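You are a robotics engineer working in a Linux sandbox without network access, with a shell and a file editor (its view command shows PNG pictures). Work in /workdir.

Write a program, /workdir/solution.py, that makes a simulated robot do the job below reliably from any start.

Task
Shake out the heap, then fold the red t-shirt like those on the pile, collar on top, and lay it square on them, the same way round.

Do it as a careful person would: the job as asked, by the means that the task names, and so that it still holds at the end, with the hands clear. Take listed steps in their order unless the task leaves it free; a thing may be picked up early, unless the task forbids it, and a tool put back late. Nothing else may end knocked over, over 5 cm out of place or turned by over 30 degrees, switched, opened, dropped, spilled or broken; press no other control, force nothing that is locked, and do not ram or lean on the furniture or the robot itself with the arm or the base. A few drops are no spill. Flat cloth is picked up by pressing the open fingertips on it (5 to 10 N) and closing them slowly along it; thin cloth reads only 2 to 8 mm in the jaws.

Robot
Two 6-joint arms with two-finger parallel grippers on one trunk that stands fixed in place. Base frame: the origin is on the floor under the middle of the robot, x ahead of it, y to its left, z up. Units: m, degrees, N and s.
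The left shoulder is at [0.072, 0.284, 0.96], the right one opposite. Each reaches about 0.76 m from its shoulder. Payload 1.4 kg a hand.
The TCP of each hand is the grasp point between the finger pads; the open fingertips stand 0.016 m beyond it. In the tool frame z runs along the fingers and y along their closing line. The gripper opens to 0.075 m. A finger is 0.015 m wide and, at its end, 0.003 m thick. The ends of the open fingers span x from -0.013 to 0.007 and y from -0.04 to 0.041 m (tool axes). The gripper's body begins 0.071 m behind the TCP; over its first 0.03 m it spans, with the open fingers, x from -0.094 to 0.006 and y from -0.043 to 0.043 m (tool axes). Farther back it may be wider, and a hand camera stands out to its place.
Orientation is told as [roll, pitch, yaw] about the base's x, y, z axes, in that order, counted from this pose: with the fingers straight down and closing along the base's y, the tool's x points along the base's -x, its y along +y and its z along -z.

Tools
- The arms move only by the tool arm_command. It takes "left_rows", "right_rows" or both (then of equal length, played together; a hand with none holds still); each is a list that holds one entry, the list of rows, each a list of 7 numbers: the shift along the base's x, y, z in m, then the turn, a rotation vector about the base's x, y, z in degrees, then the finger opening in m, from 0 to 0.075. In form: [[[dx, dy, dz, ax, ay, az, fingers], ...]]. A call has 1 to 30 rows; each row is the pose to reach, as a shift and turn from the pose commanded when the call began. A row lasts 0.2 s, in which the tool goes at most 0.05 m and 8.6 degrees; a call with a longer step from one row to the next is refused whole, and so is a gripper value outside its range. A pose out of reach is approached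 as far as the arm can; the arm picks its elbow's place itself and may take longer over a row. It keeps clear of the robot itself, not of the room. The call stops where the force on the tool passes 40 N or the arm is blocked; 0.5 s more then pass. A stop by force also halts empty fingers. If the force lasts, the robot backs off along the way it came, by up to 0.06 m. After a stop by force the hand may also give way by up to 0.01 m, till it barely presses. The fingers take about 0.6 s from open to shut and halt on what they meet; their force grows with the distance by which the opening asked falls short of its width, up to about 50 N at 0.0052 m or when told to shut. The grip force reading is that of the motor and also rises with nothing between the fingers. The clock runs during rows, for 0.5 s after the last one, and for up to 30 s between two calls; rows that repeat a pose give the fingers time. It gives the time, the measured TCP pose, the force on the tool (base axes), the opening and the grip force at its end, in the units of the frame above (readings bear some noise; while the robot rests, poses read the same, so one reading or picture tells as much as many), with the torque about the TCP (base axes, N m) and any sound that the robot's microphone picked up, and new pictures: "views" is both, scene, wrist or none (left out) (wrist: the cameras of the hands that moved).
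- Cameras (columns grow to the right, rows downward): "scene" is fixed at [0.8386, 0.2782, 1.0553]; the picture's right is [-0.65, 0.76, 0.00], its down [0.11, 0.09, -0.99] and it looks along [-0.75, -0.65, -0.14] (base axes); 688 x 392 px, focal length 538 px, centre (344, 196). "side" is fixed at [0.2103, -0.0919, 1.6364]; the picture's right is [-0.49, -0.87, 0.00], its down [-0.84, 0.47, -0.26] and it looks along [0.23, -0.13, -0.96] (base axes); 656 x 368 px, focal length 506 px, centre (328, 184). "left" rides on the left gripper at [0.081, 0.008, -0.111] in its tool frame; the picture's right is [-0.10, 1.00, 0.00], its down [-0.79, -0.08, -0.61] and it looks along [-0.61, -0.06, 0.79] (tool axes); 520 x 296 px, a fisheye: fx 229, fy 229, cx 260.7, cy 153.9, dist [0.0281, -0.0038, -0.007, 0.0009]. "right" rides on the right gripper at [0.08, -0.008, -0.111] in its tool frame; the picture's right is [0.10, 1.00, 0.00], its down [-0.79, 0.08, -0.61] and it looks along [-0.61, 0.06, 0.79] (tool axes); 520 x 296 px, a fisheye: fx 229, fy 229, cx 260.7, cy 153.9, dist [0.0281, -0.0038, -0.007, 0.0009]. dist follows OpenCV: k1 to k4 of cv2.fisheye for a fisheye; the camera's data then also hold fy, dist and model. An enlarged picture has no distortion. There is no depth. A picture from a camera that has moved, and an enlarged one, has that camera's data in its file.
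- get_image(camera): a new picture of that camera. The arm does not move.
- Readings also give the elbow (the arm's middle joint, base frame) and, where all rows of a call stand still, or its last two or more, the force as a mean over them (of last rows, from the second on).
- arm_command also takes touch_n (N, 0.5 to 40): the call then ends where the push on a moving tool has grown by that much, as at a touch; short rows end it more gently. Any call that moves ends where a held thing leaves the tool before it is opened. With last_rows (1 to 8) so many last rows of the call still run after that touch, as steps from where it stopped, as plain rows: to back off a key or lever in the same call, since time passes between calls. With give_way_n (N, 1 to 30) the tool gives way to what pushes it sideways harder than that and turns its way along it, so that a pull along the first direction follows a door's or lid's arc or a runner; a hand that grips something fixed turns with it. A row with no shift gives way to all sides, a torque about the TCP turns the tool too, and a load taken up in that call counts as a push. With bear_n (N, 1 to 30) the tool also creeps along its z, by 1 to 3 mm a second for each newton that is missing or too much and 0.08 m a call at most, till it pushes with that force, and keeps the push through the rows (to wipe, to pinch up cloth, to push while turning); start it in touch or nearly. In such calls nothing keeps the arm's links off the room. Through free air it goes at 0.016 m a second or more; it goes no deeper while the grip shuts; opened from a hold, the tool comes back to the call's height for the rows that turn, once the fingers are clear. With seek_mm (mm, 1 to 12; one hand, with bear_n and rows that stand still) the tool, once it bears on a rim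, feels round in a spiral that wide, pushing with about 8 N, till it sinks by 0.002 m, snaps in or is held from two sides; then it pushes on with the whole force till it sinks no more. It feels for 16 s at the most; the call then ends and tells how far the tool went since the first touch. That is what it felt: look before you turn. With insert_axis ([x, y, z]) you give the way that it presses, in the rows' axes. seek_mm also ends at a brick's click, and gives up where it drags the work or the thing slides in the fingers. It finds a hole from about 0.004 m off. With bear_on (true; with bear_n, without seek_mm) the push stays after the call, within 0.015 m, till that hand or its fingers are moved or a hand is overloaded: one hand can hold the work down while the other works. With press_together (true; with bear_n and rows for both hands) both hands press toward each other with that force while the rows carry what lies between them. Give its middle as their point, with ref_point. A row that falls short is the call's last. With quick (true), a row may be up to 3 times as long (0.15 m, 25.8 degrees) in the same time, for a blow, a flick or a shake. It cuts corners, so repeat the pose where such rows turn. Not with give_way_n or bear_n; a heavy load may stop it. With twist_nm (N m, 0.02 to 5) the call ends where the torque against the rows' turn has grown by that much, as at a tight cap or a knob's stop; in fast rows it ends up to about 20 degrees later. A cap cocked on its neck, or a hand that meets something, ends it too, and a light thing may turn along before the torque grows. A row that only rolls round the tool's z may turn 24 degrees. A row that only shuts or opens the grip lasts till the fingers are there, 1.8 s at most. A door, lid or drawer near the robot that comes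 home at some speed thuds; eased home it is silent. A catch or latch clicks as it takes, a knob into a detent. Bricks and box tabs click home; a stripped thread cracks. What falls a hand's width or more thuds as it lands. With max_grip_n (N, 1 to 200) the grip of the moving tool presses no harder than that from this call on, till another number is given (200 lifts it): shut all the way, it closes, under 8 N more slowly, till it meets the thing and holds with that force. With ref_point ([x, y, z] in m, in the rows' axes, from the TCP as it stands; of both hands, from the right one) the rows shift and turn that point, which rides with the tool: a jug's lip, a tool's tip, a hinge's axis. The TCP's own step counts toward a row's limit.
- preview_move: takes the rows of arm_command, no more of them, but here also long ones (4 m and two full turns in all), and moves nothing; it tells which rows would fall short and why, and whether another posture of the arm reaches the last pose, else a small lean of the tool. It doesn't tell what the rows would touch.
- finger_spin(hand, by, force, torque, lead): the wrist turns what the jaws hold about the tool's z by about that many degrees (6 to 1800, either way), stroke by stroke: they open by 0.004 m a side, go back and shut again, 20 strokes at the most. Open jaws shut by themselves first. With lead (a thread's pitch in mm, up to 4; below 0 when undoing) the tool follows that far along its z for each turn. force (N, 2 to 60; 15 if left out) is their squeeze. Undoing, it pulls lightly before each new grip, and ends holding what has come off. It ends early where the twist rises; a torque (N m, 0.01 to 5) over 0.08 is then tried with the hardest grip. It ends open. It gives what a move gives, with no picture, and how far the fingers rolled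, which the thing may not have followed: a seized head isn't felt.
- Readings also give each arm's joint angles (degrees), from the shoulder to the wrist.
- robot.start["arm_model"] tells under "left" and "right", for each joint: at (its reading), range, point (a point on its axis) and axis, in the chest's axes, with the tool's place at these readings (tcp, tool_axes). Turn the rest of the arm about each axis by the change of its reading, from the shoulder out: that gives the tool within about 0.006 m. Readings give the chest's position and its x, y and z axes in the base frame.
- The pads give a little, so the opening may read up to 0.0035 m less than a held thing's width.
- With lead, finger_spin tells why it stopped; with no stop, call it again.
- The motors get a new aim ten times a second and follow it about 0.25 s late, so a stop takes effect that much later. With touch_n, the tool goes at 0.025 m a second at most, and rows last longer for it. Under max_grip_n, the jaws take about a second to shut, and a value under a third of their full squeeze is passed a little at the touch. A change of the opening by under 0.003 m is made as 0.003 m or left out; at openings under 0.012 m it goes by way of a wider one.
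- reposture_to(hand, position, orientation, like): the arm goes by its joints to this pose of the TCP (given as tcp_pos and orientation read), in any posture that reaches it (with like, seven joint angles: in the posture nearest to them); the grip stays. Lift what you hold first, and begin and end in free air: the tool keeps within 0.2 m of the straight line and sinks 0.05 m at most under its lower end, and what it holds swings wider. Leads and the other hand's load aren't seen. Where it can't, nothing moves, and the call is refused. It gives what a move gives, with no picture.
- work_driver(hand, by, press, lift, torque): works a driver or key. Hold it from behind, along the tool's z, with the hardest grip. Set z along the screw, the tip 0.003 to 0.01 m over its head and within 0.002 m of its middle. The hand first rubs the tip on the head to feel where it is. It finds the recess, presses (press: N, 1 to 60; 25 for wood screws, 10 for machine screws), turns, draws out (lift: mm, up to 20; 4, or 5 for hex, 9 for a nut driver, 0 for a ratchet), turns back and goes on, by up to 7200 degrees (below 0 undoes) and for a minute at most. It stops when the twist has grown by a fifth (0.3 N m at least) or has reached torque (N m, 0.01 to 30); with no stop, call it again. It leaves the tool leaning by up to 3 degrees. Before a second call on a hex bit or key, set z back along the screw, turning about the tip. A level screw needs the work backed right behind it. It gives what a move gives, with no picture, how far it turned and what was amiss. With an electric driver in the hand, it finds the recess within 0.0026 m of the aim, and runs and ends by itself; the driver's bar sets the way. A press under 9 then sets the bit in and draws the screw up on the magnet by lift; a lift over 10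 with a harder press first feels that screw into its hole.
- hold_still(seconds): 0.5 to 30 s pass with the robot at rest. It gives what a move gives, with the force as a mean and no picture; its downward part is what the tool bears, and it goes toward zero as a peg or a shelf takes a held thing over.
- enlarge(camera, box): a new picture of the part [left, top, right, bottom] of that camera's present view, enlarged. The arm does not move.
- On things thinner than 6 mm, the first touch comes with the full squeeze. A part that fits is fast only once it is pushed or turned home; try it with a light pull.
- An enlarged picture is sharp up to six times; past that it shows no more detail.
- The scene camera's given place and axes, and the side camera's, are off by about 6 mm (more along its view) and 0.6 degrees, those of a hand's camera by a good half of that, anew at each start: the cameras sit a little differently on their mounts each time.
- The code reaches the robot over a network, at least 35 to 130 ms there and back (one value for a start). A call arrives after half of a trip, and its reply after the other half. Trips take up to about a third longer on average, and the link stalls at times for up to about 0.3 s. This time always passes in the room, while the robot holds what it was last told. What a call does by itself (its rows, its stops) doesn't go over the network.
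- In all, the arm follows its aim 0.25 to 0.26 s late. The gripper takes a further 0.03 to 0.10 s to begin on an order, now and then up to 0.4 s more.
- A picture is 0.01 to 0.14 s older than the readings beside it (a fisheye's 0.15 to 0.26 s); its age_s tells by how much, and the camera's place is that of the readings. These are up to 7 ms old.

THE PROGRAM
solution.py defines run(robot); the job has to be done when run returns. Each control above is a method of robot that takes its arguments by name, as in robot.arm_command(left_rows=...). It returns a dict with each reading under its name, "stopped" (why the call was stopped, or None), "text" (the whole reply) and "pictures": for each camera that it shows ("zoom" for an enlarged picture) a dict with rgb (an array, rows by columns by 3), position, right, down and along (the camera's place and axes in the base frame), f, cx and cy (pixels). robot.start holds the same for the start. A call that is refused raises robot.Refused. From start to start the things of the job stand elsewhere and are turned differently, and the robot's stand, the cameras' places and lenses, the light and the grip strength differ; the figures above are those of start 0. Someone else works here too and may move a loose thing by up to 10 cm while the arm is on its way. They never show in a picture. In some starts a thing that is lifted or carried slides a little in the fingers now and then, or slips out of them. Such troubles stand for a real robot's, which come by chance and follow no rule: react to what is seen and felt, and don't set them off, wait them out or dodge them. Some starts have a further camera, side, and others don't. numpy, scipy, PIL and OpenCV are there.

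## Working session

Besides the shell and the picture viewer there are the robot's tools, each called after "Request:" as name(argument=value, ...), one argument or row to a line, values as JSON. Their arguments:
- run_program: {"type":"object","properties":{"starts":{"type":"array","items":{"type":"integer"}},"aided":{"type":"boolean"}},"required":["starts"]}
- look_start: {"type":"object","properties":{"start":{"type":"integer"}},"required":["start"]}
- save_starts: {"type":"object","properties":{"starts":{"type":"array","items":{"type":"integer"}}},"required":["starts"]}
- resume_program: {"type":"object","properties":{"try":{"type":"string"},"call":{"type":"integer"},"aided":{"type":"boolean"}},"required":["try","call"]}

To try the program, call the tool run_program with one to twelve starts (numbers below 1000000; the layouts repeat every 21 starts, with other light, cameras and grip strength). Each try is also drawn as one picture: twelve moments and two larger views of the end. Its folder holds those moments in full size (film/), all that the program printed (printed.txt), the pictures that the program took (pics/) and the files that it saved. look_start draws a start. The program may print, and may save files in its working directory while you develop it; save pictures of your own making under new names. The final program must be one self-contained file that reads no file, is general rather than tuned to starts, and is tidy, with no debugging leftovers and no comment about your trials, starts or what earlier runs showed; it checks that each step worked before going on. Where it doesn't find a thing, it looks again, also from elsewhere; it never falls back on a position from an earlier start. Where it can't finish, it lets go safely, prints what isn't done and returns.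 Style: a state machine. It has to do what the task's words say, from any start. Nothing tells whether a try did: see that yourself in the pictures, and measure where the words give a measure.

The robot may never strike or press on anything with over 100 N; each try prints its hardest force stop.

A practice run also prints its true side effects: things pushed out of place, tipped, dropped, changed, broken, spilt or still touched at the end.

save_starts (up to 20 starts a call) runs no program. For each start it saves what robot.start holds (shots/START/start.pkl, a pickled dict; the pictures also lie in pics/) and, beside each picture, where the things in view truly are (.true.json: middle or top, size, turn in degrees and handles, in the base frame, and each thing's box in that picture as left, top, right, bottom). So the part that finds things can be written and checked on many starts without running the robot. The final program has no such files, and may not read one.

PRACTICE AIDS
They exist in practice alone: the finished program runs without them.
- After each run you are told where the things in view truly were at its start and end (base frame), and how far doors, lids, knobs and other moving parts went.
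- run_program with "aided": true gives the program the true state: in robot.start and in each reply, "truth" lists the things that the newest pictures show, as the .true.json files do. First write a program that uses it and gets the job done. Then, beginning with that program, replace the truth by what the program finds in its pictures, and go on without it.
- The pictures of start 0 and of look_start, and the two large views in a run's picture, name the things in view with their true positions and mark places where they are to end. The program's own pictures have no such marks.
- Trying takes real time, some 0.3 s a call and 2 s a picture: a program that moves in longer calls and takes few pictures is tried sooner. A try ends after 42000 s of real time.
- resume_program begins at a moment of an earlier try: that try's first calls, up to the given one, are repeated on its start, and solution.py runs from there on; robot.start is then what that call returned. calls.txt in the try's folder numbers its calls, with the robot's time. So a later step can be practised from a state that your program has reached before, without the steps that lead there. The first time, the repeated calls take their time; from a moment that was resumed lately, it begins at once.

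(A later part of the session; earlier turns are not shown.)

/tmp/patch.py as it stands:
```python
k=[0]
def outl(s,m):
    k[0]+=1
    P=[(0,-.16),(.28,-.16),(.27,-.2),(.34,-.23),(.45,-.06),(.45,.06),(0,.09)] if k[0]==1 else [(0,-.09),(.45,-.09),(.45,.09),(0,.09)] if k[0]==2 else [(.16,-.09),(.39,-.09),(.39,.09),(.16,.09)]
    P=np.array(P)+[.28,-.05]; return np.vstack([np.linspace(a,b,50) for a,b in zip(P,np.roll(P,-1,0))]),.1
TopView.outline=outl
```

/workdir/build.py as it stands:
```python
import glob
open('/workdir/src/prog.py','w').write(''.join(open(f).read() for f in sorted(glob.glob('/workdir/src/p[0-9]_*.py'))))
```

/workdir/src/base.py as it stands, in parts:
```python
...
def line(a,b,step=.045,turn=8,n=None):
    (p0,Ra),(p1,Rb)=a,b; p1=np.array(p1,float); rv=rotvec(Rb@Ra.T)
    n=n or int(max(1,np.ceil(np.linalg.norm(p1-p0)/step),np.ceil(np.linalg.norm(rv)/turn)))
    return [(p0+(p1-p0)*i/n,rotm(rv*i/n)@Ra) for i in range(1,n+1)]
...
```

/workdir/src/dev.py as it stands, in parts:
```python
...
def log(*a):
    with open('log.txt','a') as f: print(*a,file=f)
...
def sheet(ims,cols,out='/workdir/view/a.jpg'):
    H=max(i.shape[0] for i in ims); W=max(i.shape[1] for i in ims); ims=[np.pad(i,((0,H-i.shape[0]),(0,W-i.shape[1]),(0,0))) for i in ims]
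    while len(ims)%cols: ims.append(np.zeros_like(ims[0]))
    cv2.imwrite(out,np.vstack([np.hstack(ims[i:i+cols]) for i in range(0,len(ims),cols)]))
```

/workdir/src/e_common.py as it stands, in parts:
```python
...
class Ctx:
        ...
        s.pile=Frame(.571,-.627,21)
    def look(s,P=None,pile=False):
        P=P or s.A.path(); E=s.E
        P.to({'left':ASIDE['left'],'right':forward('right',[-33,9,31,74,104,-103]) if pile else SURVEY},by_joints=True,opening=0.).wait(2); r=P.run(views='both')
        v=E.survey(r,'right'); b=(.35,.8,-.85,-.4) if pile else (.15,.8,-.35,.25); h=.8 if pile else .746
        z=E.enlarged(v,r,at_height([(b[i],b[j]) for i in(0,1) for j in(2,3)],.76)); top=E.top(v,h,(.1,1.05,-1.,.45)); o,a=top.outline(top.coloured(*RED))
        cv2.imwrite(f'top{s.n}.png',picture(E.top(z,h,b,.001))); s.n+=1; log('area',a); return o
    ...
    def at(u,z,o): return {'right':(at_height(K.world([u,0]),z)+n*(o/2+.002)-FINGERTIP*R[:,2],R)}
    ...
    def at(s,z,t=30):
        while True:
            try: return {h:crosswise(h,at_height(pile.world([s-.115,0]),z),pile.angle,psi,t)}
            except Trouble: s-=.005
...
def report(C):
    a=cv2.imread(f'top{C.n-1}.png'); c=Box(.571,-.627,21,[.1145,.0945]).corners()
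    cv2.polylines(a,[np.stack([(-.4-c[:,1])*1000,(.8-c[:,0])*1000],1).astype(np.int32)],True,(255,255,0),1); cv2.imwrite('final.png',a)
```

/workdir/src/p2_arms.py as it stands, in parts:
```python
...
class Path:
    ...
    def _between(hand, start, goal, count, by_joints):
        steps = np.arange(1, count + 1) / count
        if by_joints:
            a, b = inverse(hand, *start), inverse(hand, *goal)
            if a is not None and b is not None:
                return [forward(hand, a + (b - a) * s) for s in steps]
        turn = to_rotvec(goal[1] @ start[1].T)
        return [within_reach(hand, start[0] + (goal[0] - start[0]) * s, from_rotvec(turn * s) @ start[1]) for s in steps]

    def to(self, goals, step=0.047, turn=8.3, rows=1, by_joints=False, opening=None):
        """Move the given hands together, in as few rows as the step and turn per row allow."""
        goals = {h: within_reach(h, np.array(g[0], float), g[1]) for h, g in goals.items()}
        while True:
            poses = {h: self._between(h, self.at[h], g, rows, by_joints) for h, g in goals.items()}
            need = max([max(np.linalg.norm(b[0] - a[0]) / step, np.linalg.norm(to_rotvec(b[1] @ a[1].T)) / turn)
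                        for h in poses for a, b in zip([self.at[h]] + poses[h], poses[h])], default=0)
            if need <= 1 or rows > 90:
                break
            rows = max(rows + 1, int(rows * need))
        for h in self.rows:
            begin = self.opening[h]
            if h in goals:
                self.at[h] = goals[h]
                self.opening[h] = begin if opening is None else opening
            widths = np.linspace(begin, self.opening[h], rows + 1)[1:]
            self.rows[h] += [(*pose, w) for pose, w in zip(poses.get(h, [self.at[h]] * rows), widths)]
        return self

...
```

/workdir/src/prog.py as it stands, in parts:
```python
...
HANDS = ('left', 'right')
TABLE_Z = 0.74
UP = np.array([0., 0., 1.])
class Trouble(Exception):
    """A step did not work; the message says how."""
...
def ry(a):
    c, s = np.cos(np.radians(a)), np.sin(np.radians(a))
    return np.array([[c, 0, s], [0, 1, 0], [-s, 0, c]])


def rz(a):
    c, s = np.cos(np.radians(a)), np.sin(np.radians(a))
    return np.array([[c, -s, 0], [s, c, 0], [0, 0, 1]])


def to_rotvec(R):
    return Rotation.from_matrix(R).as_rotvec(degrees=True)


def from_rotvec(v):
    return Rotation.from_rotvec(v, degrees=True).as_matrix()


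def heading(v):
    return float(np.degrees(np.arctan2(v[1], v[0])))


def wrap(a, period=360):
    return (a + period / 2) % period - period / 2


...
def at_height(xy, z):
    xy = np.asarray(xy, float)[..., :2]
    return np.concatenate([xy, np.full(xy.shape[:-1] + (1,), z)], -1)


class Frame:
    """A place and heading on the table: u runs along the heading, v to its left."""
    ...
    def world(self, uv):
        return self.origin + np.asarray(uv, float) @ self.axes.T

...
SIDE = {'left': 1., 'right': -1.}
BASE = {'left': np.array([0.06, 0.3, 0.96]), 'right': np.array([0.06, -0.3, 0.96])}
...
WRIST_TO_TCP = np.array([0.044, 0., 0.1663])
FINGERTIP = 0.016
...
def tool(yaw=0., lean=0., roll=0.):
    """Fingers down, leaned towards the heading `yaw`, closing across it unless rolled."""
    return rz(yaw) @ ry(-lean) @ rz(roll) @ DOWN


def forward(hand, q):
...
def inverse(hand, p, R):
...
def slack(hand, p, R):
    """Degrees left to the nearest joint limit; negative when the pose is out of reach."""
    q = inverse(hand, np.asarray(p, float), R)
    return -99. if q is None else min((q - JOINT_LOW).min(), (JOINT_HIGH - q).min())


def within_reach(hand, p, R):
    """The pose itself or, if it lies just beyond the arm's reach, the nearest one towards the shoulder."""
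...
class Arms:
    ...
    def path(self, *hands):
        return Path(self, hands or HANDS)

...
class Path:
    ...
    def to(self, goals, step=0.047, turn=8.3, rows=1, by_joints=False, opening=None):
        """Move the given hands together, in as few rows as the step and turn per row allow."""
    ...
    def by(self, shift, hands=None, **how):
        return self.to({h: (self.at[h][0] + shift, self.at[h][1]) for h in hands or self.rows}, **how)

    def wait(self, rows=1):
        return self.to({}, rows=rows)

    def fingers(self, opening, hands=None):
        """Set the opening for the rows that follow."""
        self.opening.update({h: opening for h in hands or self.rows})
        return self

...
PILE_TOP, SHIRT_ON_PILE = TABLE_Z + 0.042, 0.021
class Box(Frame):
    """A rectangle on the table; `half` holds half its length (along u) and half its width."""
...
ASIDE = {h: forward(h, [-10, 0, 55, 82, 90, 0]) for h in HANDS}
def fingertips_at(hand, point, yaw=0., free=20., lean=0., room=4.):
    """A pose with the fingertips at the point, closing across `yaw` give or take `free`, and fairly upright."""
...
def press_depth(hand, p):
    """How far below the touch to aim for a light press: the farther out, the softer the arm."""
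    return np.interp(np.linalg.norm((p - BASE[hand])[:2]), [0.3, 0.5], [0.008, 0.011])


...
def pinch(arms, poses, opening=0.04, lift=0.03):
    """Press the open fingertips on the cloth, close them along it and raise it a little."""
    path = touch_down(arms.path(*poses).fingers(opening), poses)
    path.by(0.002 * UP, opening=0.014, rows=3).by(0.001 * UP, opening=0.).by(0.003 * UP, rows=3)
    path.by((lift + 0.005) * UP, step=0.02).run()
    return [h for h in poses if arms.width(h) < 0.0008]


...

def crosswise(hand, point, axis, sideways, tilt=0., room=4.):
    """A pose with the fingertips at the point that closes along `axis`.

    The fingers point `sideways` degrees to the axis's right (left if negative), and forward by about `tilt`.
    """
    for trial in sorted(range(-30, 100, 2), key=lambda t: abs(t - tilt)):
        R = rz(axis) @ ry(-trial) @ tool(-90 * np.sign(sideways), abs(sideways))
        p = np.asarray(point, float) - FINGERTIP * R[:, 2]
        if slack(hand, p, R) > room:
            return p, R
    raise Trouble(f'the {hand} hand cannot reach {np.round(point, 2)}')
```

View /workdir/view/a.jpg

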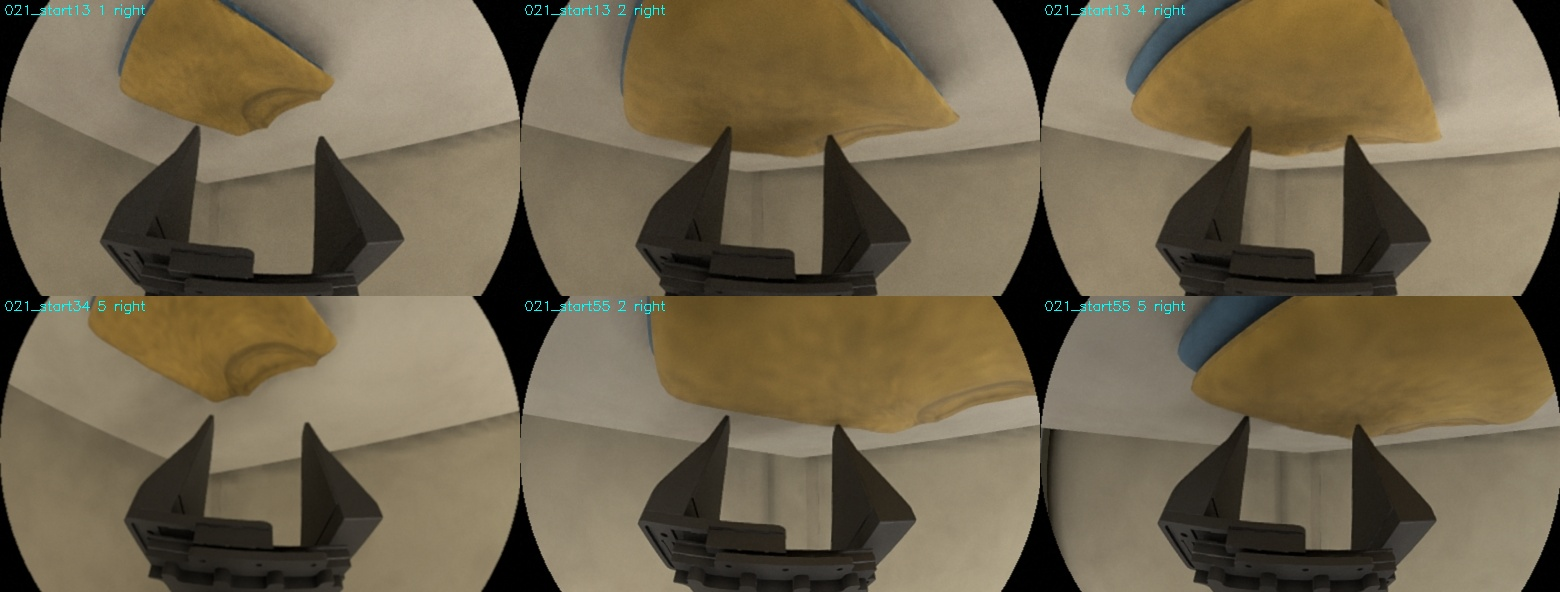

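```bash
cd /workdir
cat runs/008_start13/solution.py; cut -c1-150 runs/008_start13/log.txt | tail -32; cat show.py coll.py layouts.py
```

```text
import sys,pickle; sys.path.insert(0,'/workdir/src')
from base import *
VR=fk('right',[61,5,45,82,106,-112]); VL=fk('left',[-17,2,44,81,60,112])
def run(robot):
    robot=Rec(robot); b=Bot(robot); n=start_no(); k=[0,1,2,3,5,6,7,8,9,12,13,14].index(n)
    T={}
    def note(r):
        for t in r.get('truth',[]): T[t['name']]=t
    note(robot.start)
    both(b,fk('left',[10,0,55,82,90,0]),fk('right',[-22,14,43,74,99,-110]),hold=1,views='wrist'); note(b.r)
    both(b,VL,fk('right',[21,-7,56,83,104,-100]),hold=1,views='wrist'); note(b.r)
    robot.enlarge(camera='right',box=[190,0,330,140])
    s=T['red t-shirt']; tr=T['cardboard flat']; edge=round(s['centre'][0]*20)/20-.1; left=round((s['centre'][1]+.02)*20)/20+.65
    c=np.array(tr['centre']); nrm=rz(tr['yaw']+90)@[1,0,0]; p=c-nrm*.1; p[2]=.78; psi=tr['yaw']+90
    if np.hypot(*(p-BASE['left'])[:2])>0:
        nrm=rz(tr['yaw']+180)@[1,0,0]; p=c+nrm*.13-(rz(tr["yaw"]+90)@[.075,0,0]); p[2]=.78; psi=tr['yaw']+180
    R=pinch_pose('left',p,psi); q=np.array([min(edge+.52,.69),left-.01,.783]); R2=pinch_pose('left',q,90)
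    b.go('left',p+[0,0,.07],R,g=.05,joint=True,views='wrist'); b.go('left',p); b.go('left',g=0,max_grip_n=15)
    b.go('left',q,R2,step=.03,views='wrist'); b.go('left',g=.04,max_grip_n=200); b.go('left',q+[-.04,0,.08],views='wrist')
    # pinch both sleeves
    cs=np.array(s['centre']); A=sorted([np.array(x) for x in s['own_corners'][2:]],key=lambda x:-x[1]); G={}
    for h,a in zip(HANDS,A):
        d=(cs-a)[:2]; d/=np.linalg.norm(d); p=np.array([*(a[:2]+.012*d),.756])
        G[h]=easy(h,p,0,m=6) if h=='right' else out(h,p,45)
    op=[.04,.06][k%2]; b.g={h:op for h in HANDS}
    both(b,*[(G[h][0]+[0,0,.1]-.05*G[h][1][:,2],G[h][1]) for h in HANDS],views='wrist')
    meth=k//2%3
    both(b,*[(G[h][0]+[0,0,[.003,-.008,-.014][meth]],G[h][1]) for h in HANDS],joint=False,step=.03,views='wrist')
    b.play({h:[(*b.cmd[h],op*(1-i/8)) for i in range(1,9)] for h in HANDS},views='wrist',**({'bear_n':5} if meth==0 else {}))
    both(b,easy('left',[.42,-.03,1.1],50),easy('right',[.42,-.31,1.1],50),joint=False)
    both(b,out('left',[.45,.2,1.28],85),out('right',[.45,-.2,1.28],85),joint=False,views='both'); shirt(b.r)
    both(b,out('left',[.45,.3,1.28],85),out('right',[.45,-.3,1.28],85),joint=False,step=.01,touch_n=5,views='both'); shirt(b.r)
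    w=(pose(b.r,'left')[0][1]-pose(b.r,'right')[0][1])/2-.005; log('w',w); y0=-.06
    def at(x,z,t,**kw): return both(b,easy('left',[x,y0+w,z],t),easy('right',[x,y0-w,z],t),joint=False,**kw)
    if k<6:
        at(.68,1.2,88,hold=3,views='both'); shirt(b.r)
        at(.68,1.14,85); at(max(edge+.04,.27),.775,30,step=.035)
    else:
        at(.24,1.2,70,hold=3,views='both'); shirt(b.r)
        at(.24,1.0,45); at(.45,.82,40); at(.70,.785,50,step=.035)
    b.play({h:[(*b.cmd[h],.05)] for h in HANDS})
    both(b,*[(b.cmd[h][0]+[0,0,.04]-.06*b.cmd[h][1][:,2],b.cmd[h][1]) for h in HANDS],joint=False)
    b.g={h:.075 for h in HANDS}
    both(b,fk('left',[-10,0,55,82,90,0]),VR,hold=1,views='both'); shirt(b.r)
    robot.enlarge(camera='right',box=[130,0,390,200]); robot.get_image(camera='side')
t22.5 l cmd [0.65  0.39  0.863] err [ 6. -1.  2.] [ 0.7 -0.7 -0. ] F [6.5, 1.5, 0.6] w 0.04 0.0 real 3 
t26.8 l cmd [ 0.298 -0.168  0.891] err [-2.  1. -6.] [ 0.6  0.6 -0.2] F [1.0, -3.4, -1.2] w 0.04 0.1 real 13 
t26.8 r cmd [ 0.381 -0.346  0.906] err [1. 1. 4.] [-0.3 -0.5  0.6] F [-4.8, 1.5, -0.1] w 0.04 0.0 real 13 
t28.6 l cmd [ 0.314 -0.2    0.742] err [  3. -11.  21.] [-2.9 -1.2 -0. ] F [-3.8, 5.1, 5.4] w 0.04 0.0 real 42 
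t28.6 r cmd [ 0.381 -0.346  0.742] err [ 8.  1. 15.] [-0.4 -1.2  0.5] F [-1.3, -0.8, 9.2] w 0.04 0.0 real 42 
t41.4 l cmd [ 0.314 -0.2    0.742] err [  5. -14.  22.] [-3.5 -1.5 -0.1] F [-1.6, 1.3, 4.3] w 0.0064 9.9 real 715 
t41.4 r cmd [ 0.381 -0.346  0.742] err [ 7.  2. 15.] [ 0.2 -1.2  0.2] F [0.5, 0.1, 8.5] w 0.0024 50.6 real 715 
t44.2 l cmd [ 0.42 -0.03  1.1 ] err [ -2.  -2. -14.] [ 0.8  0.9 -0.1] F [0.4, -0.6, -1.2] w 0.0064 8.3 real 112 
t44.2 r cmd [ 0.42 -0.31  1.1 ] err [ 1.  1. -8.] [ 0.   0.9 -0. ] F [-0.3, -1.0, -1.8] w 0.0024 50.8 real 112 
t46.3 l cmd [0.45 0.2  1.28] err [  2.  -8. -10.] [ 0.6  1.8 -1.1] F [-0.8, -1.6, -3.8] w 0.0064 8.6 real 72 
t46.3 r cmd [ 0.45 -0.2   1.28] err [-1.  1. -5.] [0.3 0.9 0.4] F [-2.2, 0.2, -1.0] w 0.0024 51.6 real 72 
   truth [[0.454, 0.169, 1.012], [0.435, -0.104, 1.003], [0.468, -0.195, 1.272], [0.453, 0.188, 1.255]] [0.487, 0.022, 1.167] 0.16 1.302
t47.6 l cmd [0.45 0.3  1.28] err [  -1. -106.   -7.] [  0.2   1.6 -16.2] F [0.6, -0.3, 1.0] w 0.0064 7.7 real 39 stopped in row 2 (left hand): the for
t47.6 r cmd [ 0.45 -0.3   1.28] err [ -2. 102.  -5.] [ 0.6  0.9 15.7] F [-1.1, 0.0, -0.5] w 0.0024 50.9 real 39 stopped in row 2 (left hand): the forc
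   truth [[0.45, 0.171, 1.014], [0.436, -0.099, 1.003], [0.467, -0.192, 1.272], [0.45, 0.19, 1.258]] [0.482, 0.026, 1.167] 0.17 1.302
w 0.19105
t50.0 l cmd [0.24  0.131 1.2  ] err [2. 4. 3.] [ 0.1 -0.9  0.8] F [1.3, 0.4, 1.2] w 0.0064 7.3 real 58 
t50.0 r cmd [ 0.24  -0.251  1.2  ] err [ 1. -3.  0.] [ 0.3 -0.5 -1.1] F [0.6, -0.2, 0.7] w 0.0024 50.8 real 58 
   truth [[0.25, 0.117, 0.917], [0.272, -0.177, 0.899], [0.257, -0.249, 1.194], [0.238, 0.131, 1.185]] [0.259, -0.04, 1.076] 0.17 1.222
t51.7 l cmd [0.24  0.131 1.   ] err [2. 3. 2.] [ 0.3 -0.7  1. ] F [-0.6, -3.2, 2.1] w 0.0064 7.7 real 37 
t51.7 r cmd [ 0.24  -0.251  1.   ] err [-1. -4. -0.] [-0.6  0.  -0.6] F [-0.2, -2.2, -0.8] w 0.0024 51.3 real 37 
t53.7 l cmd [0.45  0.131 0.82 ] err [-4.  2. -1.] [ 0.7  0.  -0.4] F [-1.9, -1.0, 0.7] w 0.0064 7.8 real 49 
t53.7 r cmd [ 0.45  -0.251  0.82 ] err [-3. -1. -1.] [-0.5  0.2  0.6] F [-4.8, 0.9, 1.3] w 0.0024 50.9 real 49 
t55.9 l cmd [0.7   0.131 0.785] err [ 3. -5. 14.] [ 0.  -1.6 -0.3] F [-8.8, 2.2, 4.5] w 0.006 7.7 real 44 
t55.9 r cmd [ 0.7   -0.251  0.785] err [1. 1. 4.] [-0.7 -0.7  0.2] F [-9.0, 0.2, 1.9] w 0.0024 50.4 real 44 
t57.1 l cmd [0.7   0.131 0.785] err [ 4. -6. 16.] [-0.4 -1.9 -0.2] F [-2.3, -0.7, 1.9] w 0.0496 0.0 real 22 
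t57.1 r cmd [ 0.7   -0.251  0.785] err [ 2. -2.  5.] [-0.8 -0.7 -0.1] F [-4.7, 0.1, 0.9] w 0.05 0.1 real 22 
t58.4 l cmd [0.656 0.143 0.864] err [ 5. -1.  4.] [ 0.3 -1.2  0.6] F [3.1, -1.2, -0.8] w 0.0496 0.1 real 19 
t58.4 r cmd [ 0.654 -0.255  0.864] err [ 5. -1. -2.] [-0.8 -0.6 -0.2] F [3.9, 0.3, -1.3] w 0.05 0.0 real 19 
t63.0 l cmd [0.373 0.355 1.208] err [ 6.  4. -2.] [ 1.2 -0.1  0.9] F [0.9, -0.9, -2.0] w 0.0744 0.1 real 11 
t63.0 r cmd [ 0.313 -0.019  1.29 ] err [ 3. -1. -1.] [0.7 0.3 0.1] F [-0.5, -1.1, -2.4] w 0.0752 0.0 real 11 
   truth [[0.444, 0.137, 0.747], [0.424, -0.182, 0.749], [0.723, -0.261, 0.744], [0.702, 0.131, 0.765]] [0.631, -0.035, 0.742] 0.7 0.791
"""show.py cols width run:call:cam ...   (call may be negative or * for all; cam may be *) -> view/a.jpg"""
import sys; sys.path.insert(0,'/workdir/src')
from base import *
cols,W=int(sys.argv[1]),int(sys.argv[2]); ims=[]; cache={}
for spec in sys.argv[3:]:
    run,call,cam=spec.split(':'); L=cache.setdefault(run,None) or load(run); cache[run]=L
    S=[(n,k,c) for n,_,_,r in L for k,c in r.get('pictures',{}).items() if cam=='*' or k in cam.split(',')]
    if call!='*':
        S=[s for x in call.split(',') for s in([S[int(x)]] if int(x)<0 else [s for s in S if s[0]==int(x)])]
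    for n,k,c in S:
        im=c['rgb'][...,::-1].copy(); s=W/im.shape[1]
        im=cv2.resize(im,None,fx=s,fy=s,interpolation=cv2.INTER_AREA if s<1 else cv2.INTER_CUBIC)[:,:W]
        cv2.putText(im,f'{run} {n} {k}',(4,14),0,.45,(255,255,0),1); ims.append(im)
rows=[]
for i in range(0,len(ims),cols):
    r=ims[i:i+cols]; H=max(x.shape[0] for x in r); M=np.zeros((H,W*cols,3),np.uint8)
    for j,x in enumerate(r): M[:x.shape[0],j*W:j*W+x.shape[1]]=x
    rows.append(M)
cv2.imwrite('/workdir/view/a.jpg',np.vstack(rows))
import sys,re; sys.path.insert(0,'/workdir/src')
from dev import *
from prog import *
def skeleton(h,p,R):
    q=inverse(h,p,R); s=-SIDE[h]; M=rz(s*q[0]); a=BASE[h]+M@[.02,0,0]; M=M@ry(q[1]); b=a+M@[0,0,UPPER_ARM]; M=M@ry(q[2]-90); b2=b+M@[.05,0,FOREARM_RISE]; c=b+M@[FOREARM,0,FOREARM_RISE]
    d=p-R@WRIST_TO_TCP; T=lambda *v:p+R@np.array(v,float)
    return [(a,b),(b2,c),(c,d),(d,T(-.044,0,-.08)),(T(-.044,-.02,-.07),T(-.044,.02,-.07)),(T(0,0,-.11),T(.081,0,-.111)),(T(-.03,0,-.06),T(0,0,.01))]
def dist(A,B):
    t=np.linspace(0,1,9)[:,None]; a=np.array([p+t*(q-p) for p,q in A]); b=np.array([p+t*(q-p) for p,q in B])
    return np.linalg.norm(a[:,None,:,None]-b[None,:,None,:],axis=-1).min((2,3))
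if 0:
    S=pickle.load(open('runs/014_start13/samples.pkl','rb')); X=[];Y=[]
    for G,t in S:
        if 'body' in t:
            for h in HANDS:
                for l in t.split('\n'):
                    if l.startswith(h) and 'body' in l and len(sys.argv)>1: print(h,G[h][0],inverse(h,*G[h][:2]).round(),l[22:34])
            continue
        if 'row 1' in t: continue
        X.append(dist(*[skeleton(h,*G[h][:2]) for h in HANDS])); Y.append('other arm' in t)
    X=np.array(X);Y=np.array(Y); print(len(Y),Y.sum())
    gap=lambda r:(X-r[:,None]-r[None,:]).min((1,2))
    f=lambda r:np.logaddexp(0,np.where(Y,1,-1)*gap(r)/.004).sum()+(((r-.055)/.02)**2).sum()
    r=minimize(f,np.full(7,.055),method='Powell').x; g=gap(r); print(r,((g<0)!=Y).sum(),'max gap of hits',np.sort(g[Y])[-6:],'min gap of free',np.sort(g[~Y])[:6])
RAD=np.array([0.06,0.047,0.061,0.025,0.008,0.012,0.014])
def arm_gap(G): return (dist(*[skeleton(h,*G[h][:2]) for h in HANDS])-RAD[:,None]-RAD[None,:]).min()
def body_gap(h,p,R):
    B=np.array([[a+s*(b-a) for s in np.linspace(0,1,7)] for a,b in skeleton(h,p,R)[1:]])
    d=np.stack([np.maximum(B[...,0]-.165,0),np.maximum(np.maximum(B[...,2]-.851,.826-B[...,2]),0)],-1); return (np.linalg.norm(d,axis=-1)-np.array([.047,.038,.025,.007,.018,.014])[:,None]).min()
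import sys,json,glob; sys.path.insert(0,'/workdir/src')
from dev import *
from prog import *
def layout(n):
    T={}
    for f in glob.glob(f'/workdir/shots/{n}/**/*.true.json',recursive=True):
        d=json.load(open(f)); d=d if isinstance(d,list) else d.get('things',d.get('truth',[]))
        for t in d: T[t['name']]=t
    for run in sorted(glob.glob(f'/workdir/runs/008_start{n}'))+sorted(glob.glob(f'/workdir/runs/01[2-9]_start{n}')):
        for _,_,_,r in load(run.split('/')[-1]):
            for t in r.get('truth',[]): T.setdefault(t['name'],t)
    for run in glob.glob(f'/workdir/runs/006_start{n}/log.pkl'):
        try:
            for x in pickle.load(open(run,'rb')):
                for r in (x if isinstance(x,(list,tuple)) else [x]):
                    if isinstance(r,dict):
                        for t in r.get('truth',[]): T.setdefault(t['name'],t)
        except Exception as e: pass
    return T
if __name__=='__main__':
  for n in range(21):
    T=layout(n); o=f'{n:2d}'
    h=T.get('red t-shirt'); t=T.get('cardboard flat'); p=T.get('folded yellow t-shirt')
    o+=f" heap {h['centre'][:2]}" if h else ' heap ?'
    o+=f" tray {t['centre'][:2]} {t['yaw']:.0f}" if t else ' tray ?'
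    if p:
        c=np.array(p['centre'][:2]); a=wrap(p['yaw']+90); F=Frame(*c,a); b=BASE['right'][:2]; r=lambda uv:np.linalg.norm(F.world(uv)-b)
        o+=f" pile {c} ax {a:.0f} az {heading(c-b):.0f} r near {r([-.115,0]):.2f} mid {r([0,0]):.2f} far {r([.115,0]):.2f}"
    print(o)
```

```bash
cd /workdir && rm -f view/a.jpg; ls runs/016_start13/*.png runs/017_start13/*.png; python3 - <<'EOF'
import sys; sys.path.insert(0,'/workdir/src')
from dev import *
import glob
f=sorted(glob.glob('/workdir/runs/016_start13/top*.png'))
ims=[cv2.imread(x) for x in f[-2:]]+[cv2.imread(sorted(glob.glob('/workdir/runs/017_start13/top*.png'))[-1])]
for im in ims[:2]:
    for x in np.arange(.2,.8,.1): cv2.putText(im,'%.1f'%x,(2,int((.8-x)*1000)+4),0,.4,(255,255,0)); cv2.line(im,(30,int((.8-x)*1000)),(40,int((.8-x)*1000)),(255,255,0))
    for y in np.arange(-.3,.25,.1): cv2.putText(im,'%.1f'%y,(int((.25-y)*1000)-10,640),0,.4,(255,255,0)); cv2.line(im,(int((.25-y)*1000),615),(int((.25-y)*1000),625),(255,255,0))
sheet(ims,3)
EOF
```

```text
runs/016_start13/film.png
runs/016_start13/top0.png
runs/016_start13/top1.png
runs/016_start13/top2.png
runs/017_start13/film.png
runs/017_start13/top0.png
```

View /workdir/view/a.jpg

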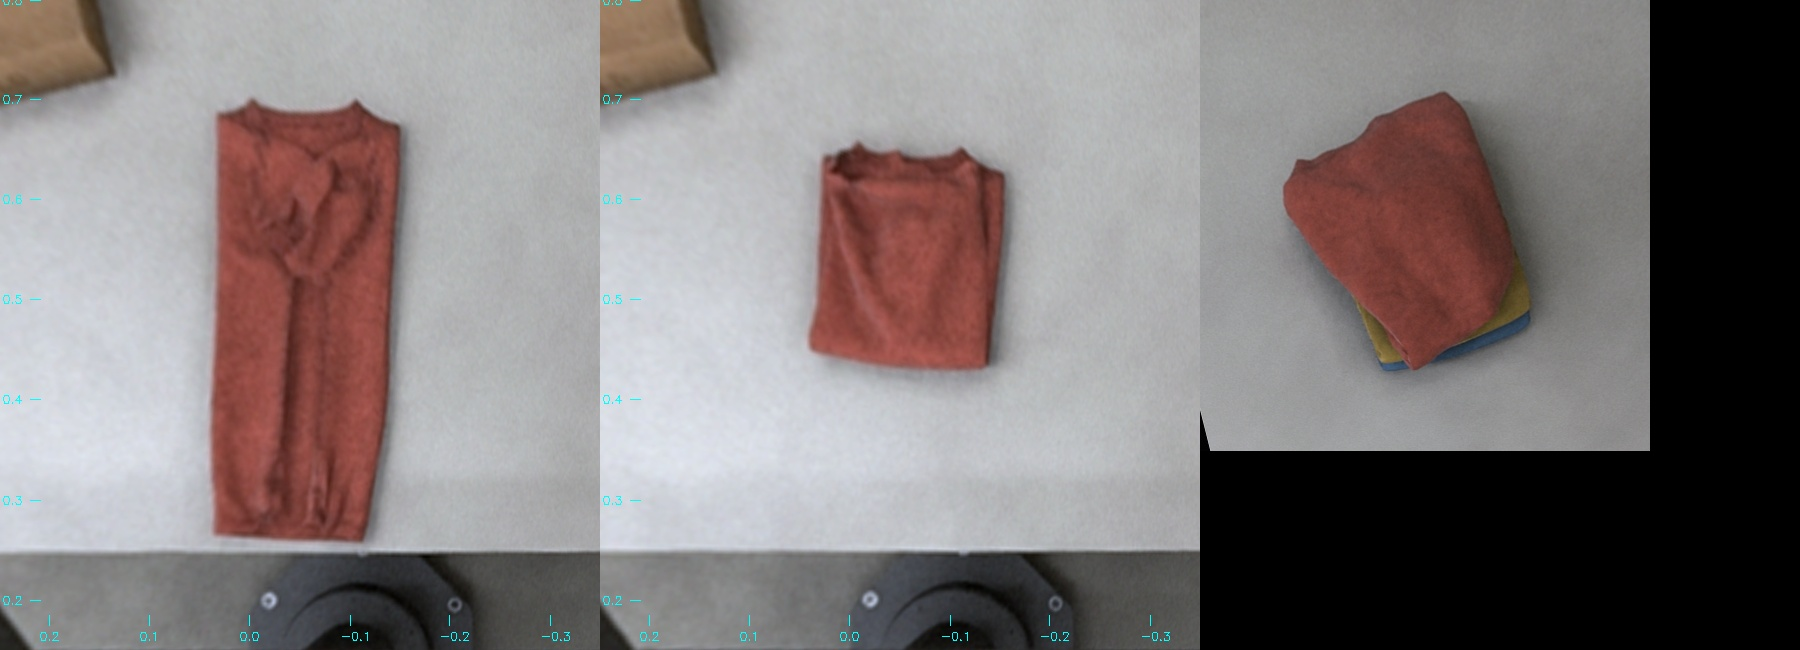

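```bash
cd /workdir
cat > src/p6_pile.py <<'EOF'


# ------------------------------------------------------- sliding the pile

FRICTION_RADIUS = 0.105
PUSH_HEIGHT = TABLE_Z + 0.017


class Stroke:
    """The pile's slide when one fingertip sticks at `contact` and drives it along `drive` (in the pile's axes)."""

    def __init__(self, pile, contact, drive, length, face=None):
        self.pile, self.contact, self.drive, self.length, self.face = pile, np.array(contact), drive, length, face
        direction = rz(drive)[:2, 0]
        self.rate = (contact[0] * direction[1] - contact[1] * direction[0]) / FRICTION_RADIUS ** 2

    def pile_at(self, share):
        turn = self.rate * self.length * share
        chord = self.length * share * np.sinc(turn / 2 / np.pi) * rz(self.drive + np.degrees(turn) / 2)[:2, 0]
        return Box(*self.pile.world(chord), self.pile.angle + np.degrees(turn), self.pile.half)

    def hand_at(self, share, clear=0., rise=0.):
        pile = self.pile_at(share)
        point = pile.world(self.contact)
        azimuth = heading(point - BASE['right'][:2])
        if self.face is None:
            p, R = fingertips_at('right', at_height(point, PILE_TOP), azimuth, 0, 15)
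            return p + (rise - 2 * press_depth('right', p)) * UP, R
        normal = pile.angle + self.face
        tip = at_height(point, PUSH_HEIGHT + rise) - (clear + 0.003) * rz(normal)[:, 0]
        swing = wrap(normal - azimuth)
        roll = 90 if wrap(self.pile_at(0.5).angle + self.face - azimuth) < 25 else -90
        for lean, aside in ((52, 0), (60, 0), (52, 20), (60, 20), (68, 20), (60, 35), (68, 35)):
            R = tool(normal - np.clip(swing, -aside, aside), lean, roll)
            p = tip - FINGERTIP * R[:, 2]
            if slack('right', p, R) > 4 and (p - R @ WRIST_TO_TCP)[0] > 0.21:
                return p, R
        raise Trouble('the pile is out of reach')

    def run(self, arms, **options):
        shares = np.linspace(0, 1, 7)
        path = arms.path('right').fingers(0.)
        path.to({'right': self.hand_at(0, 0.025, 0.08)}, by_joints=True)
        path.to({'right': self.hand_at(0, 0.025, 0.03 if self.face is None else 0.)}, step=0.025)
        path.to({'right': self.hand_at(0)}, step=0.012)
        for share in shares[1:]:
            path.to({'right': self.hand_at(share)}, step=0.03)
        path.wait(1).to({'right': self.hand_at(1, 0.025, 0.03 if self.face is None else 0.)}, step=0.025)
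        path.to({'right': self.hand_at(1, 0.025, 0.09)}).run(**options)
        return self.pile_at(1)


def plan_stroke(pile, goal, from_top):
    """The stroke within reach that brings the pile nearest to the goal."""
    if from_top:
        holds = [((u, v), drive, None) for u in np.linspace(-0.075, 0.075, 5) for v in np.linspace(-0.055, 0.055, 5)
                 for drive in range(0, 360, 10)]
    else:
        holds = [(rz(face)[:2, :2] @ [-pile.half[face // 90 % 2], offset * (pile.half[1 - face // 90 % 2] - 0.025)],
                  face + aslant, face) for face in range(0, 360, 90) for offset in np.linspace(-1, 1, 9)
                 for aslant in range(-30, 31, 6)]
    options = []
    for contact, drive, face in holds:
        for length in np.arange(0.01, 0.32, 0.015):
            stroke = Stroke(pile, contact, drive, length, face)
            if abs(stroke.rate * length) > 1.75:
                break
            end = stroke.pile_at(1)
            options.append((np.hypot(np.linalg.norm(end.origin - goal.origin), (end.angle - goal.angle) / 500), stroke))
    for _, stroke in sorted(options, key=lambda option: option[0])[:3000]:
        try:
            for share in (0, 1, 0.5):
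                stroke.hand_at(share, 0.025)
            return stroke
        except Trouble:
            continue
    raise Trouble('the pile is out of reach')
EOF
python3 build.py
cat > solution.py <<'EOF'
import sys; sys.path.insert(0,'/workdir/src')
from e_common import *
def two(F,u,z,t=0,half=.074,psi=20): return {h:crosswise(h,at_height(F.world([u,SIDE[h]*half]),z),F.angle,psi*SIDE[h],t) for h in HANDS}
def flip_onto(A,K,pile,L=.215):
    P=A.path().fingers(.05); P.to({h:(p+[0,SIDE[h]*.05,.02],R) for h,(p,R) in two(K,.014,.83,15).items()},by_joints=True).run()
    log('miss',pinch(A,two(K,.016,.748,15),opening=.05,lift=.02)); P=A.path()
    P.to(two(K,.04,.87,10),step=.04).to(two(K,.10,.97,10),step=.04).to(two(K,.08,1.02,15)).run(views='both')
    D=Frame(*pile.world([L/2,0]),pile.angle+180)
    P.to(two(D,-.04,PILE_TOP+L+.02,10),step=.04).wait(1).to(two(D,-.035,PILE_TOP+L-.01,5),step=.02).run(views='both')
    for a in(20,40,60,78,90):
        c,s=np.cos(np.radians(a)),np.sin(np.radians(a)); P.to(two(D,-.035+(L+.02)*s**1.35,PILE_TOP+.018+(L-.028)*abs(c)**1.35,-a/3),step=.03)
    P.wait(1).run(views='both')
    P.by(.001*UP,opening=.035).by(.001*UP,rows=2).to(two(D,L,PILE_TOP+.05,-30),step=.02).by(.06*UP)
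    P.to({h:(P.at[h][0]+[-.08,SIDE[h]*.08,.03],P.at[h][1]) for h in HANDS}); return P
def run(robot):
    C=Ctx(robot); A=C.A; K=Frame(.436,-.052,-4.5); home=Box(.571,-.627,21,[.1145,.09]); pile=home
    def slide(pile,goal,top):
        S=plan_stroke(pile,goal,top); C.robot.T.pop('folded yellow t-shirt',0); C.robot.T.pop('folded blue t-shirt',0)
        p=S.run(A,views='wrist'); t=C.robot.T.get('folded yellow t-shirt'); b=C.robot.T.get('folded blue t-shirt')
        log('stroke',pile.origin,round(pile.angle),S.contact,S.drive,round(S.length,3),S.face,'pred',p.origin,round(p.angle),'true',t and (t['centre'],t['yaw']+90),b and (b['centre'],b['yaw']+90))
        return Box(*t['centre'][:2],p.angle+wrap(t['yaw']+90-p.angle,180),p.half) if t else p
    A.path('left').to({'left':ASIDE['left']},by_joints=True).run()
    for g in(Frame(.47,-.50,-70),Frame(.39,-.30,-160)): pile=slide(pile,g,True)
    if np.linalg.norm(pile.origin-g.origin)>.025 or abs(pile.angle-g.angle)>12: pile=slide(pile,g,True)
    C.look(); P=flip_onto(A,K,pile); C.look(P,box=(.2,.65,-.55,-.1))
    for g in(Frame(.43,-.45,-70),Frame(.48,-.60,15),home): pile=slide(pile,g,False)
    C.look(pile=True); report(C)
EOF
python3 - <<'EOF'
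s=open('/workdir/src/e_common.py').read()
s=s.replace("def look(s,P=None,pile=False):","def look(s,P=None,pile=False,box=None):").replace("h=.8 if pile else .746","h=.8 if pile or box else .746; b=box or b")
open('/workdir/src/e_common.py','w').write(s)
EOF
time python3 fake.py 016_start13:15; grep stroke /tmp/fake_start13/log.txt | cut -c1-110
```

```text
13 ['File "/workdir/solution.py", line 9, in flip_onto', 'File "/workdir/solution.py", line 3, in two', 'File "/workdir/src/prog.py", line 634, in crosswise', "raise Trouble(f'the {hand} hand cannot reach {np.round(point, 2)}')", 'prog.Trouble: the left hand cannot reach [ 0.41 -0.61  1.02]']
016_start13:15 t 42 0 [] []
stroke [ 0.571 -0.627] 21 [-0.075 -0.055] 150 0.19 None pred [ 0.462 -0.492] -63 true ([0.571, -0.627, 0.771],
stroke [ 0.571 -0.627] 21 [-0.075 -0.028] 150 0.31 None pred [ 0.428 -0.394] -78 true ([0.571, -0.627, 0.771],
stroke [ 0.571 -0.627] -159 [0. 0.] 280 0.31 None pred [ 0.411 -0.361] -159 true ([0.571, -0.627, 0.771], 21.0
real	0m5.729s
user	0m5.536s
sys	0m0.441s
```

```bash
cd /workdir && sed -i "s/p.half) if t else p/p.half) if t and 'fake' not in os.getcwd() else p/" solution.py; time python3 fake.py 016_start13:15; grep stroke /tmp/fake_start13/log.txt | cut -c1-90
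```

```text
13 ['File "/workdir/solution.py", line 9, in flip_onto', 'File "/workdir/solution.py", line 3, in two', 'File "/workdir/src/prog.py", line 634, in crosswise', "raise Trouble(f'the {hand} hand cannot reach {np.round(point, 2)}')", 'prog.Trouble: the left hand cannot reach [ 0.24 -0.3   1.02]']
016_start13:15 t 32 0 [] ['call 4 arm 0.483@24 body 0.014@19r']
stroke [ 0.571 -0.627] 21 [-0.075 -0.055] 150 0.19 None pred [ 0.462 -0.492] -63 true ([0.
stroke [ 0.462 -0.492] -63 [ 0.075 -0.055] 220 0.205 None pred [ 0.403 -0.32 ] -159 true (
real	0m4.855s
user	0m5.028s
sys	0m0.327s
```

```bash
cd /workdir && python3 - <<'EOF'
s=open('src/p5_moves.py').read()
a=s.index('def crosswise')
s=s[:a]+'''def crosswise(hand, point, axis, tilt=0., room=4.):
    """A pose with the fingertips at the point that closes along `axis`.

    The fingers point towards the other hand, to keep the wrists apart, and forward by about `tilt`.
    """
    options = [(abs(t - tilt) + 0.7 * inward, t, inward) for t in range(-30, 91, 3) for inward in range(20, 66, 5)]
    for _, t, inward in sorted(options):
        R = rz(axis) @ ry(-t) @ tool(-90 * SIDE[hand], inward)
        p = np.asarray(point, float) - FINGERTIP * R[:, 2]
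        if slack(hand, p, R) > room:
            return p, R
    raise Trouble(f'the {hand} hand cannot reach {np.round(point, 2)}')
'''
open('src/p5_moves.py','w').write(s)
s=open('solution.py').read()
s=s.replace("F.angle,psi*SIDE[h],t)","F.angle,t)").replace("Frame(.47,-.50,-70),Frame(.39,-.30,-160)","Frame(.48,-.48,-75),Frame(.45,-.275,-170)").replace("Frame(.43,-.45,-70),Frame(.48,-.60,15)","Frame(.46,-.44,-80),Frame(.48,-.62,10)")
open('solution.py','w').write(s)
s=open('src/e_common.py').read()
s=s.replace("F.angle,psi*SIDE[h],t)","F.angle,t)")
open('src/e_common.py','w').write(s)
EOF
python3 build.py; python3 fake.py 016_start13:15; grep stroke /tmp/fake_start13/log.txt | cut -c1-90; python3 - <<'EOF'
import sys; sys.path.insert(0,'/workdir/src')
from dev import *
from prog import *
for x,y in((.45,-.275),(.52,-.275),(.40,-.25),(.55,-.25)):
  for d in (0,15,30):
    D=Frame(*Frame(x,y,d).world([-.107,0]),d); o=f'{x} {y} d{d}:'
    for u,z,t in((-.04,1.02,10),(.2,.80,-30)):
        for h in HANDS:
            try: p,R=crosswise(h,at_height(D.world([u,SIDE[h]*.074]),z),d,t); f=rz(-d)@R[:,2]; o+=f' {h[0]} t{np.degrees(np.arctan2(f[0],-f[2])):.0f} s{np.degrees(np.arcsin(abs(f[1]))):.0f}'
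            except Trouble: o+=f' {h[0]} X'
        o+=' |'
    print(o)
EOF
```

```text
13 ['File "/workdir/solution.py", line 9, in flip_onto', 'File "/workdir/solution.py", line 3, in two', 'File "/workdir/src/prog.py", line 635, in crosswise', "raise Trouble(f'the {hand} hand cannot reach {np.round(point, 2)}')", 'prog.Trouble: the right hand cannot reach [ 0.33 -0.39  1.02]']
016_start13:15 t 33 0 [] []
stroke [ 0.571 -0.627] 21 [-0.075 -0.055] 150 0.205 None pred [ 0.464 -0.477] -70 true ([0
stroke [ 0.464 -0.477] -70 [ 0.075 -0.055] 210 0.22 None pred [ 0.458 -0.283] -167 true ([
0.45 -0.275 d0: l t9 s35 r t15 s20 | l t9 s60 r t-3 s20 |
0.45 -0.275 d15: l t9 s45 r X | l t-30 s60 r t0 s20 |
0.45 -0.275 d30: l t6 s50 r X | l t-30 s45 r t75 s20 |
0.52 -0.275 d0: l t9 s45 r t12 s20 | l t48 s40 r t9 s20 |
0.52 -0.275 d15: l t9 s50 r t84 s20 | l t0 s65 r t15 s20 |
0.52 -0.275 d30: l t9 s55 r X | l t-30 s60 r t75 s20 |
0.4 -0.25 d0: l t12 s25 r t21 s20 | l t-24 s65 r t-12 s20 |
0.4 -0.25 d15: l t9 s35 r X | l t-27 s45 r t-9 s20 |
0.4 -0.25 d30: l t9 s45 r X | l t-30 s30 r t75 s20 |
0.55 -0.25 d0: l t9 s45 r t9 s20 | l t51 s40 r t15 s20 |
0.55 -0.25 d15: l t12 s45 r t78 s20 | l t9 s65 r t21 s20 |
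0.55 -0.25 d30: l t9 s55 r X | l t-27 s60 r t69 s20 |
```

```bash
cd /workdir && python3 - <<'EOF'
s=open('src/p5_moves.py').read()
s=s.replace("def crosswise(hand, point, axis, tilt=0., room=4.):","def crosswise(hand, point, axis, tilt=0., aside=20., room=4.):").replace("0.7 * inward,","0.7 * abs(inward - aside),")
open('src/p5_moves.py','w').write(s)
s=open('solution.py').read()
s=s.replace("F.angle,t)","F.angle,t,35 if h=='left' else 20)").replace("Frame(.45,-.275,-170)","Frame(.43,-.265,-182)").replace("Frame(.48,-.48,-75)","Frame(.48,-.47,-82)").replace("Frame(.46,-.44,-80),Frame(.48,-.62,10)","Frame(.45,-.44,-85),Frame(.48,-.62,10)")
open('solution.py','w').write(s)
EOF
python3 build.py; python3 fake.py 016_start13:15; grep stroke /tmp/fake_start13/log.txt | cut -c1-90
```

```text
13 ['File "/workdir/solution.py", line 9, in flip_onto', 'File "/workdir/solution.py", line 3, in two', 'File "/workdir/src/prog.py", line 635, in crosswise', "raise Trouble(f'the {hand} hand cannot reach {np.round(point, 2)}')", 'prog.Trouble: the right hand cannot reach [ 0.28 -0.37  1.02]']
016_start13:15 t 34 0 [] []
stroke [ 0.571 -0.627] 21 [-0.075 -0.055] 150 0.22 None pred [ 0.467 -0.463] -76 true ([0.
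stroke [ 0.467 -0.463] -76 [ 0.075 -0.055] 230 0.205 None pred [ 0.423 -0.288] -175 true (
```

```bash
cd /workdir && sed -i 's/for inward in range(20, 66, 5)/for inward in range(0, 66, 5)/' src/p5_moves.py && sed -i 's/Frame(.43,-.265,-182)/Frame(.46,-.265,-184)/' solution.py && python3 build.py; python3 fake.py 016_start13:15; grep stroke /tmp/fake_start13/log.txt | cut -c1-90
```

```text
016_start13:15 t 80 2 [(11, 'right', 9, array([ 0.466, -0.424,  0.932]), array([ -19.438,   37.295,   64.876,   84.554,   70.892, -118.522])), (11, 'right', 10, array([ 0.48 , -0.395,  0.962]), array([ -14.02 ,   33.811,   63.732,   84.357,   73.516, -118.02 ]))] []
stroke [ 0.571 -0.627] 21 [-0.075 -0.055] 150 0.22 None pred [ 0.467 -0.463] -76 true ([0.
stroke [ 0.467 -0.463] -76 [ 0.075 -0.055] 220 0.205 None pred [ 0.449 -0.282] -173 true (
stroke [ 0.449 -0.282] -173 [ 0.045 -0.09 ] 60 0.175 90 pred [ 0.493 -0.438] -96 true ([0.
stroke [ 0.493 -0.438] -96 [-0.115 -0.033] -30 0.205 0 pred [ 0.522 -0.62 ] -5 true ([0.57
stroke [ 0.522 -0.62 ] -5 [-0.115 -0.065] -18 0.055 0 pred [ 0.576 -0.629] 22 true ([0.571
```

```bash
cd /workdir && python3 - <<'EOF'
s=open('src/p2_arms.py').read()
a=s.index("        steps = np.arange(1, count + 1) / count"); b=s.index("    def to(self")
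s=s[:a]+'''        """Poses along the straight line or, if so wished or that leaves the reach, along the joints' way."""
        steps = np.arange(1, count + 1) / count
        turn = to_rotvec(goal[1] @ start[1].T)
        line = [within_reach(hand, start[0] + (goal[0] - start[0]) * s, from_rotvec(turn * s) @ start[1]) for s in steps]
        a, b = inverse(hand, *start), inverse(hand, *goal)
        if a is None or b is None or not by_joints and all(slack(hand, *pose) > 0.4 for pose in line):
            return line
        return [forward(hand, a + (b - a) * s) for s in steps]

'''+s[b:]
open('src/p2_arms.py','w').write(s)
s=open('solution.py').read()
s=s.replace("P.to({h:(P.at[h][0]+[-.08,SIDE[h]*.08,.03],P.at[h][1]) for h in HANDS}); return P","P.by([-.03,.12,.04],['left']); return P")
open('solution.py','w').write(s)
EOF
python3 build.py; python3 fake.py 016_start13:15
```

```text
016_start13:15 t 80 0 [] []
```

Request:
resume_program(
  try="016_start13",
  call=48,
  aided=true,
)

```text
start 13: the program ran to its end; ended at 272 s after 23 calls; force stops 0; side effects: kids pile was pushed out of place; picture: runs/022_start13/film.png
truly, at the start (base frame, m): red t-shirt middle [0.356, -0.263, 0.774], its own corners (two of the hem, then the upper outer ends) [[0.29, -0.264, 0.742], [0.337, -0.267, 0.742], [0.385, -0.357, 0.741], [0.307, -0.19, 0.741]], the middle of its top edge [0.429, -0.263, 0.747], 19% lying open; cardboard flat middle [0.487, 0.104, 0.767], turned -97.0 degrees
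truly, at the end (base frame, m): red t-shirt middle [0.548, -0.618, 0.794], its own corners (two of the hem, then the upper outer ends) [[0.631, -0.688, 0.786], [0.606, -0.548, 0.786], [0.602, -0.634, 0.792], [0.602, -0.578, 0.797]], the middle of its top edge [0.661, -0.647, 0.783], 27% lying open
```

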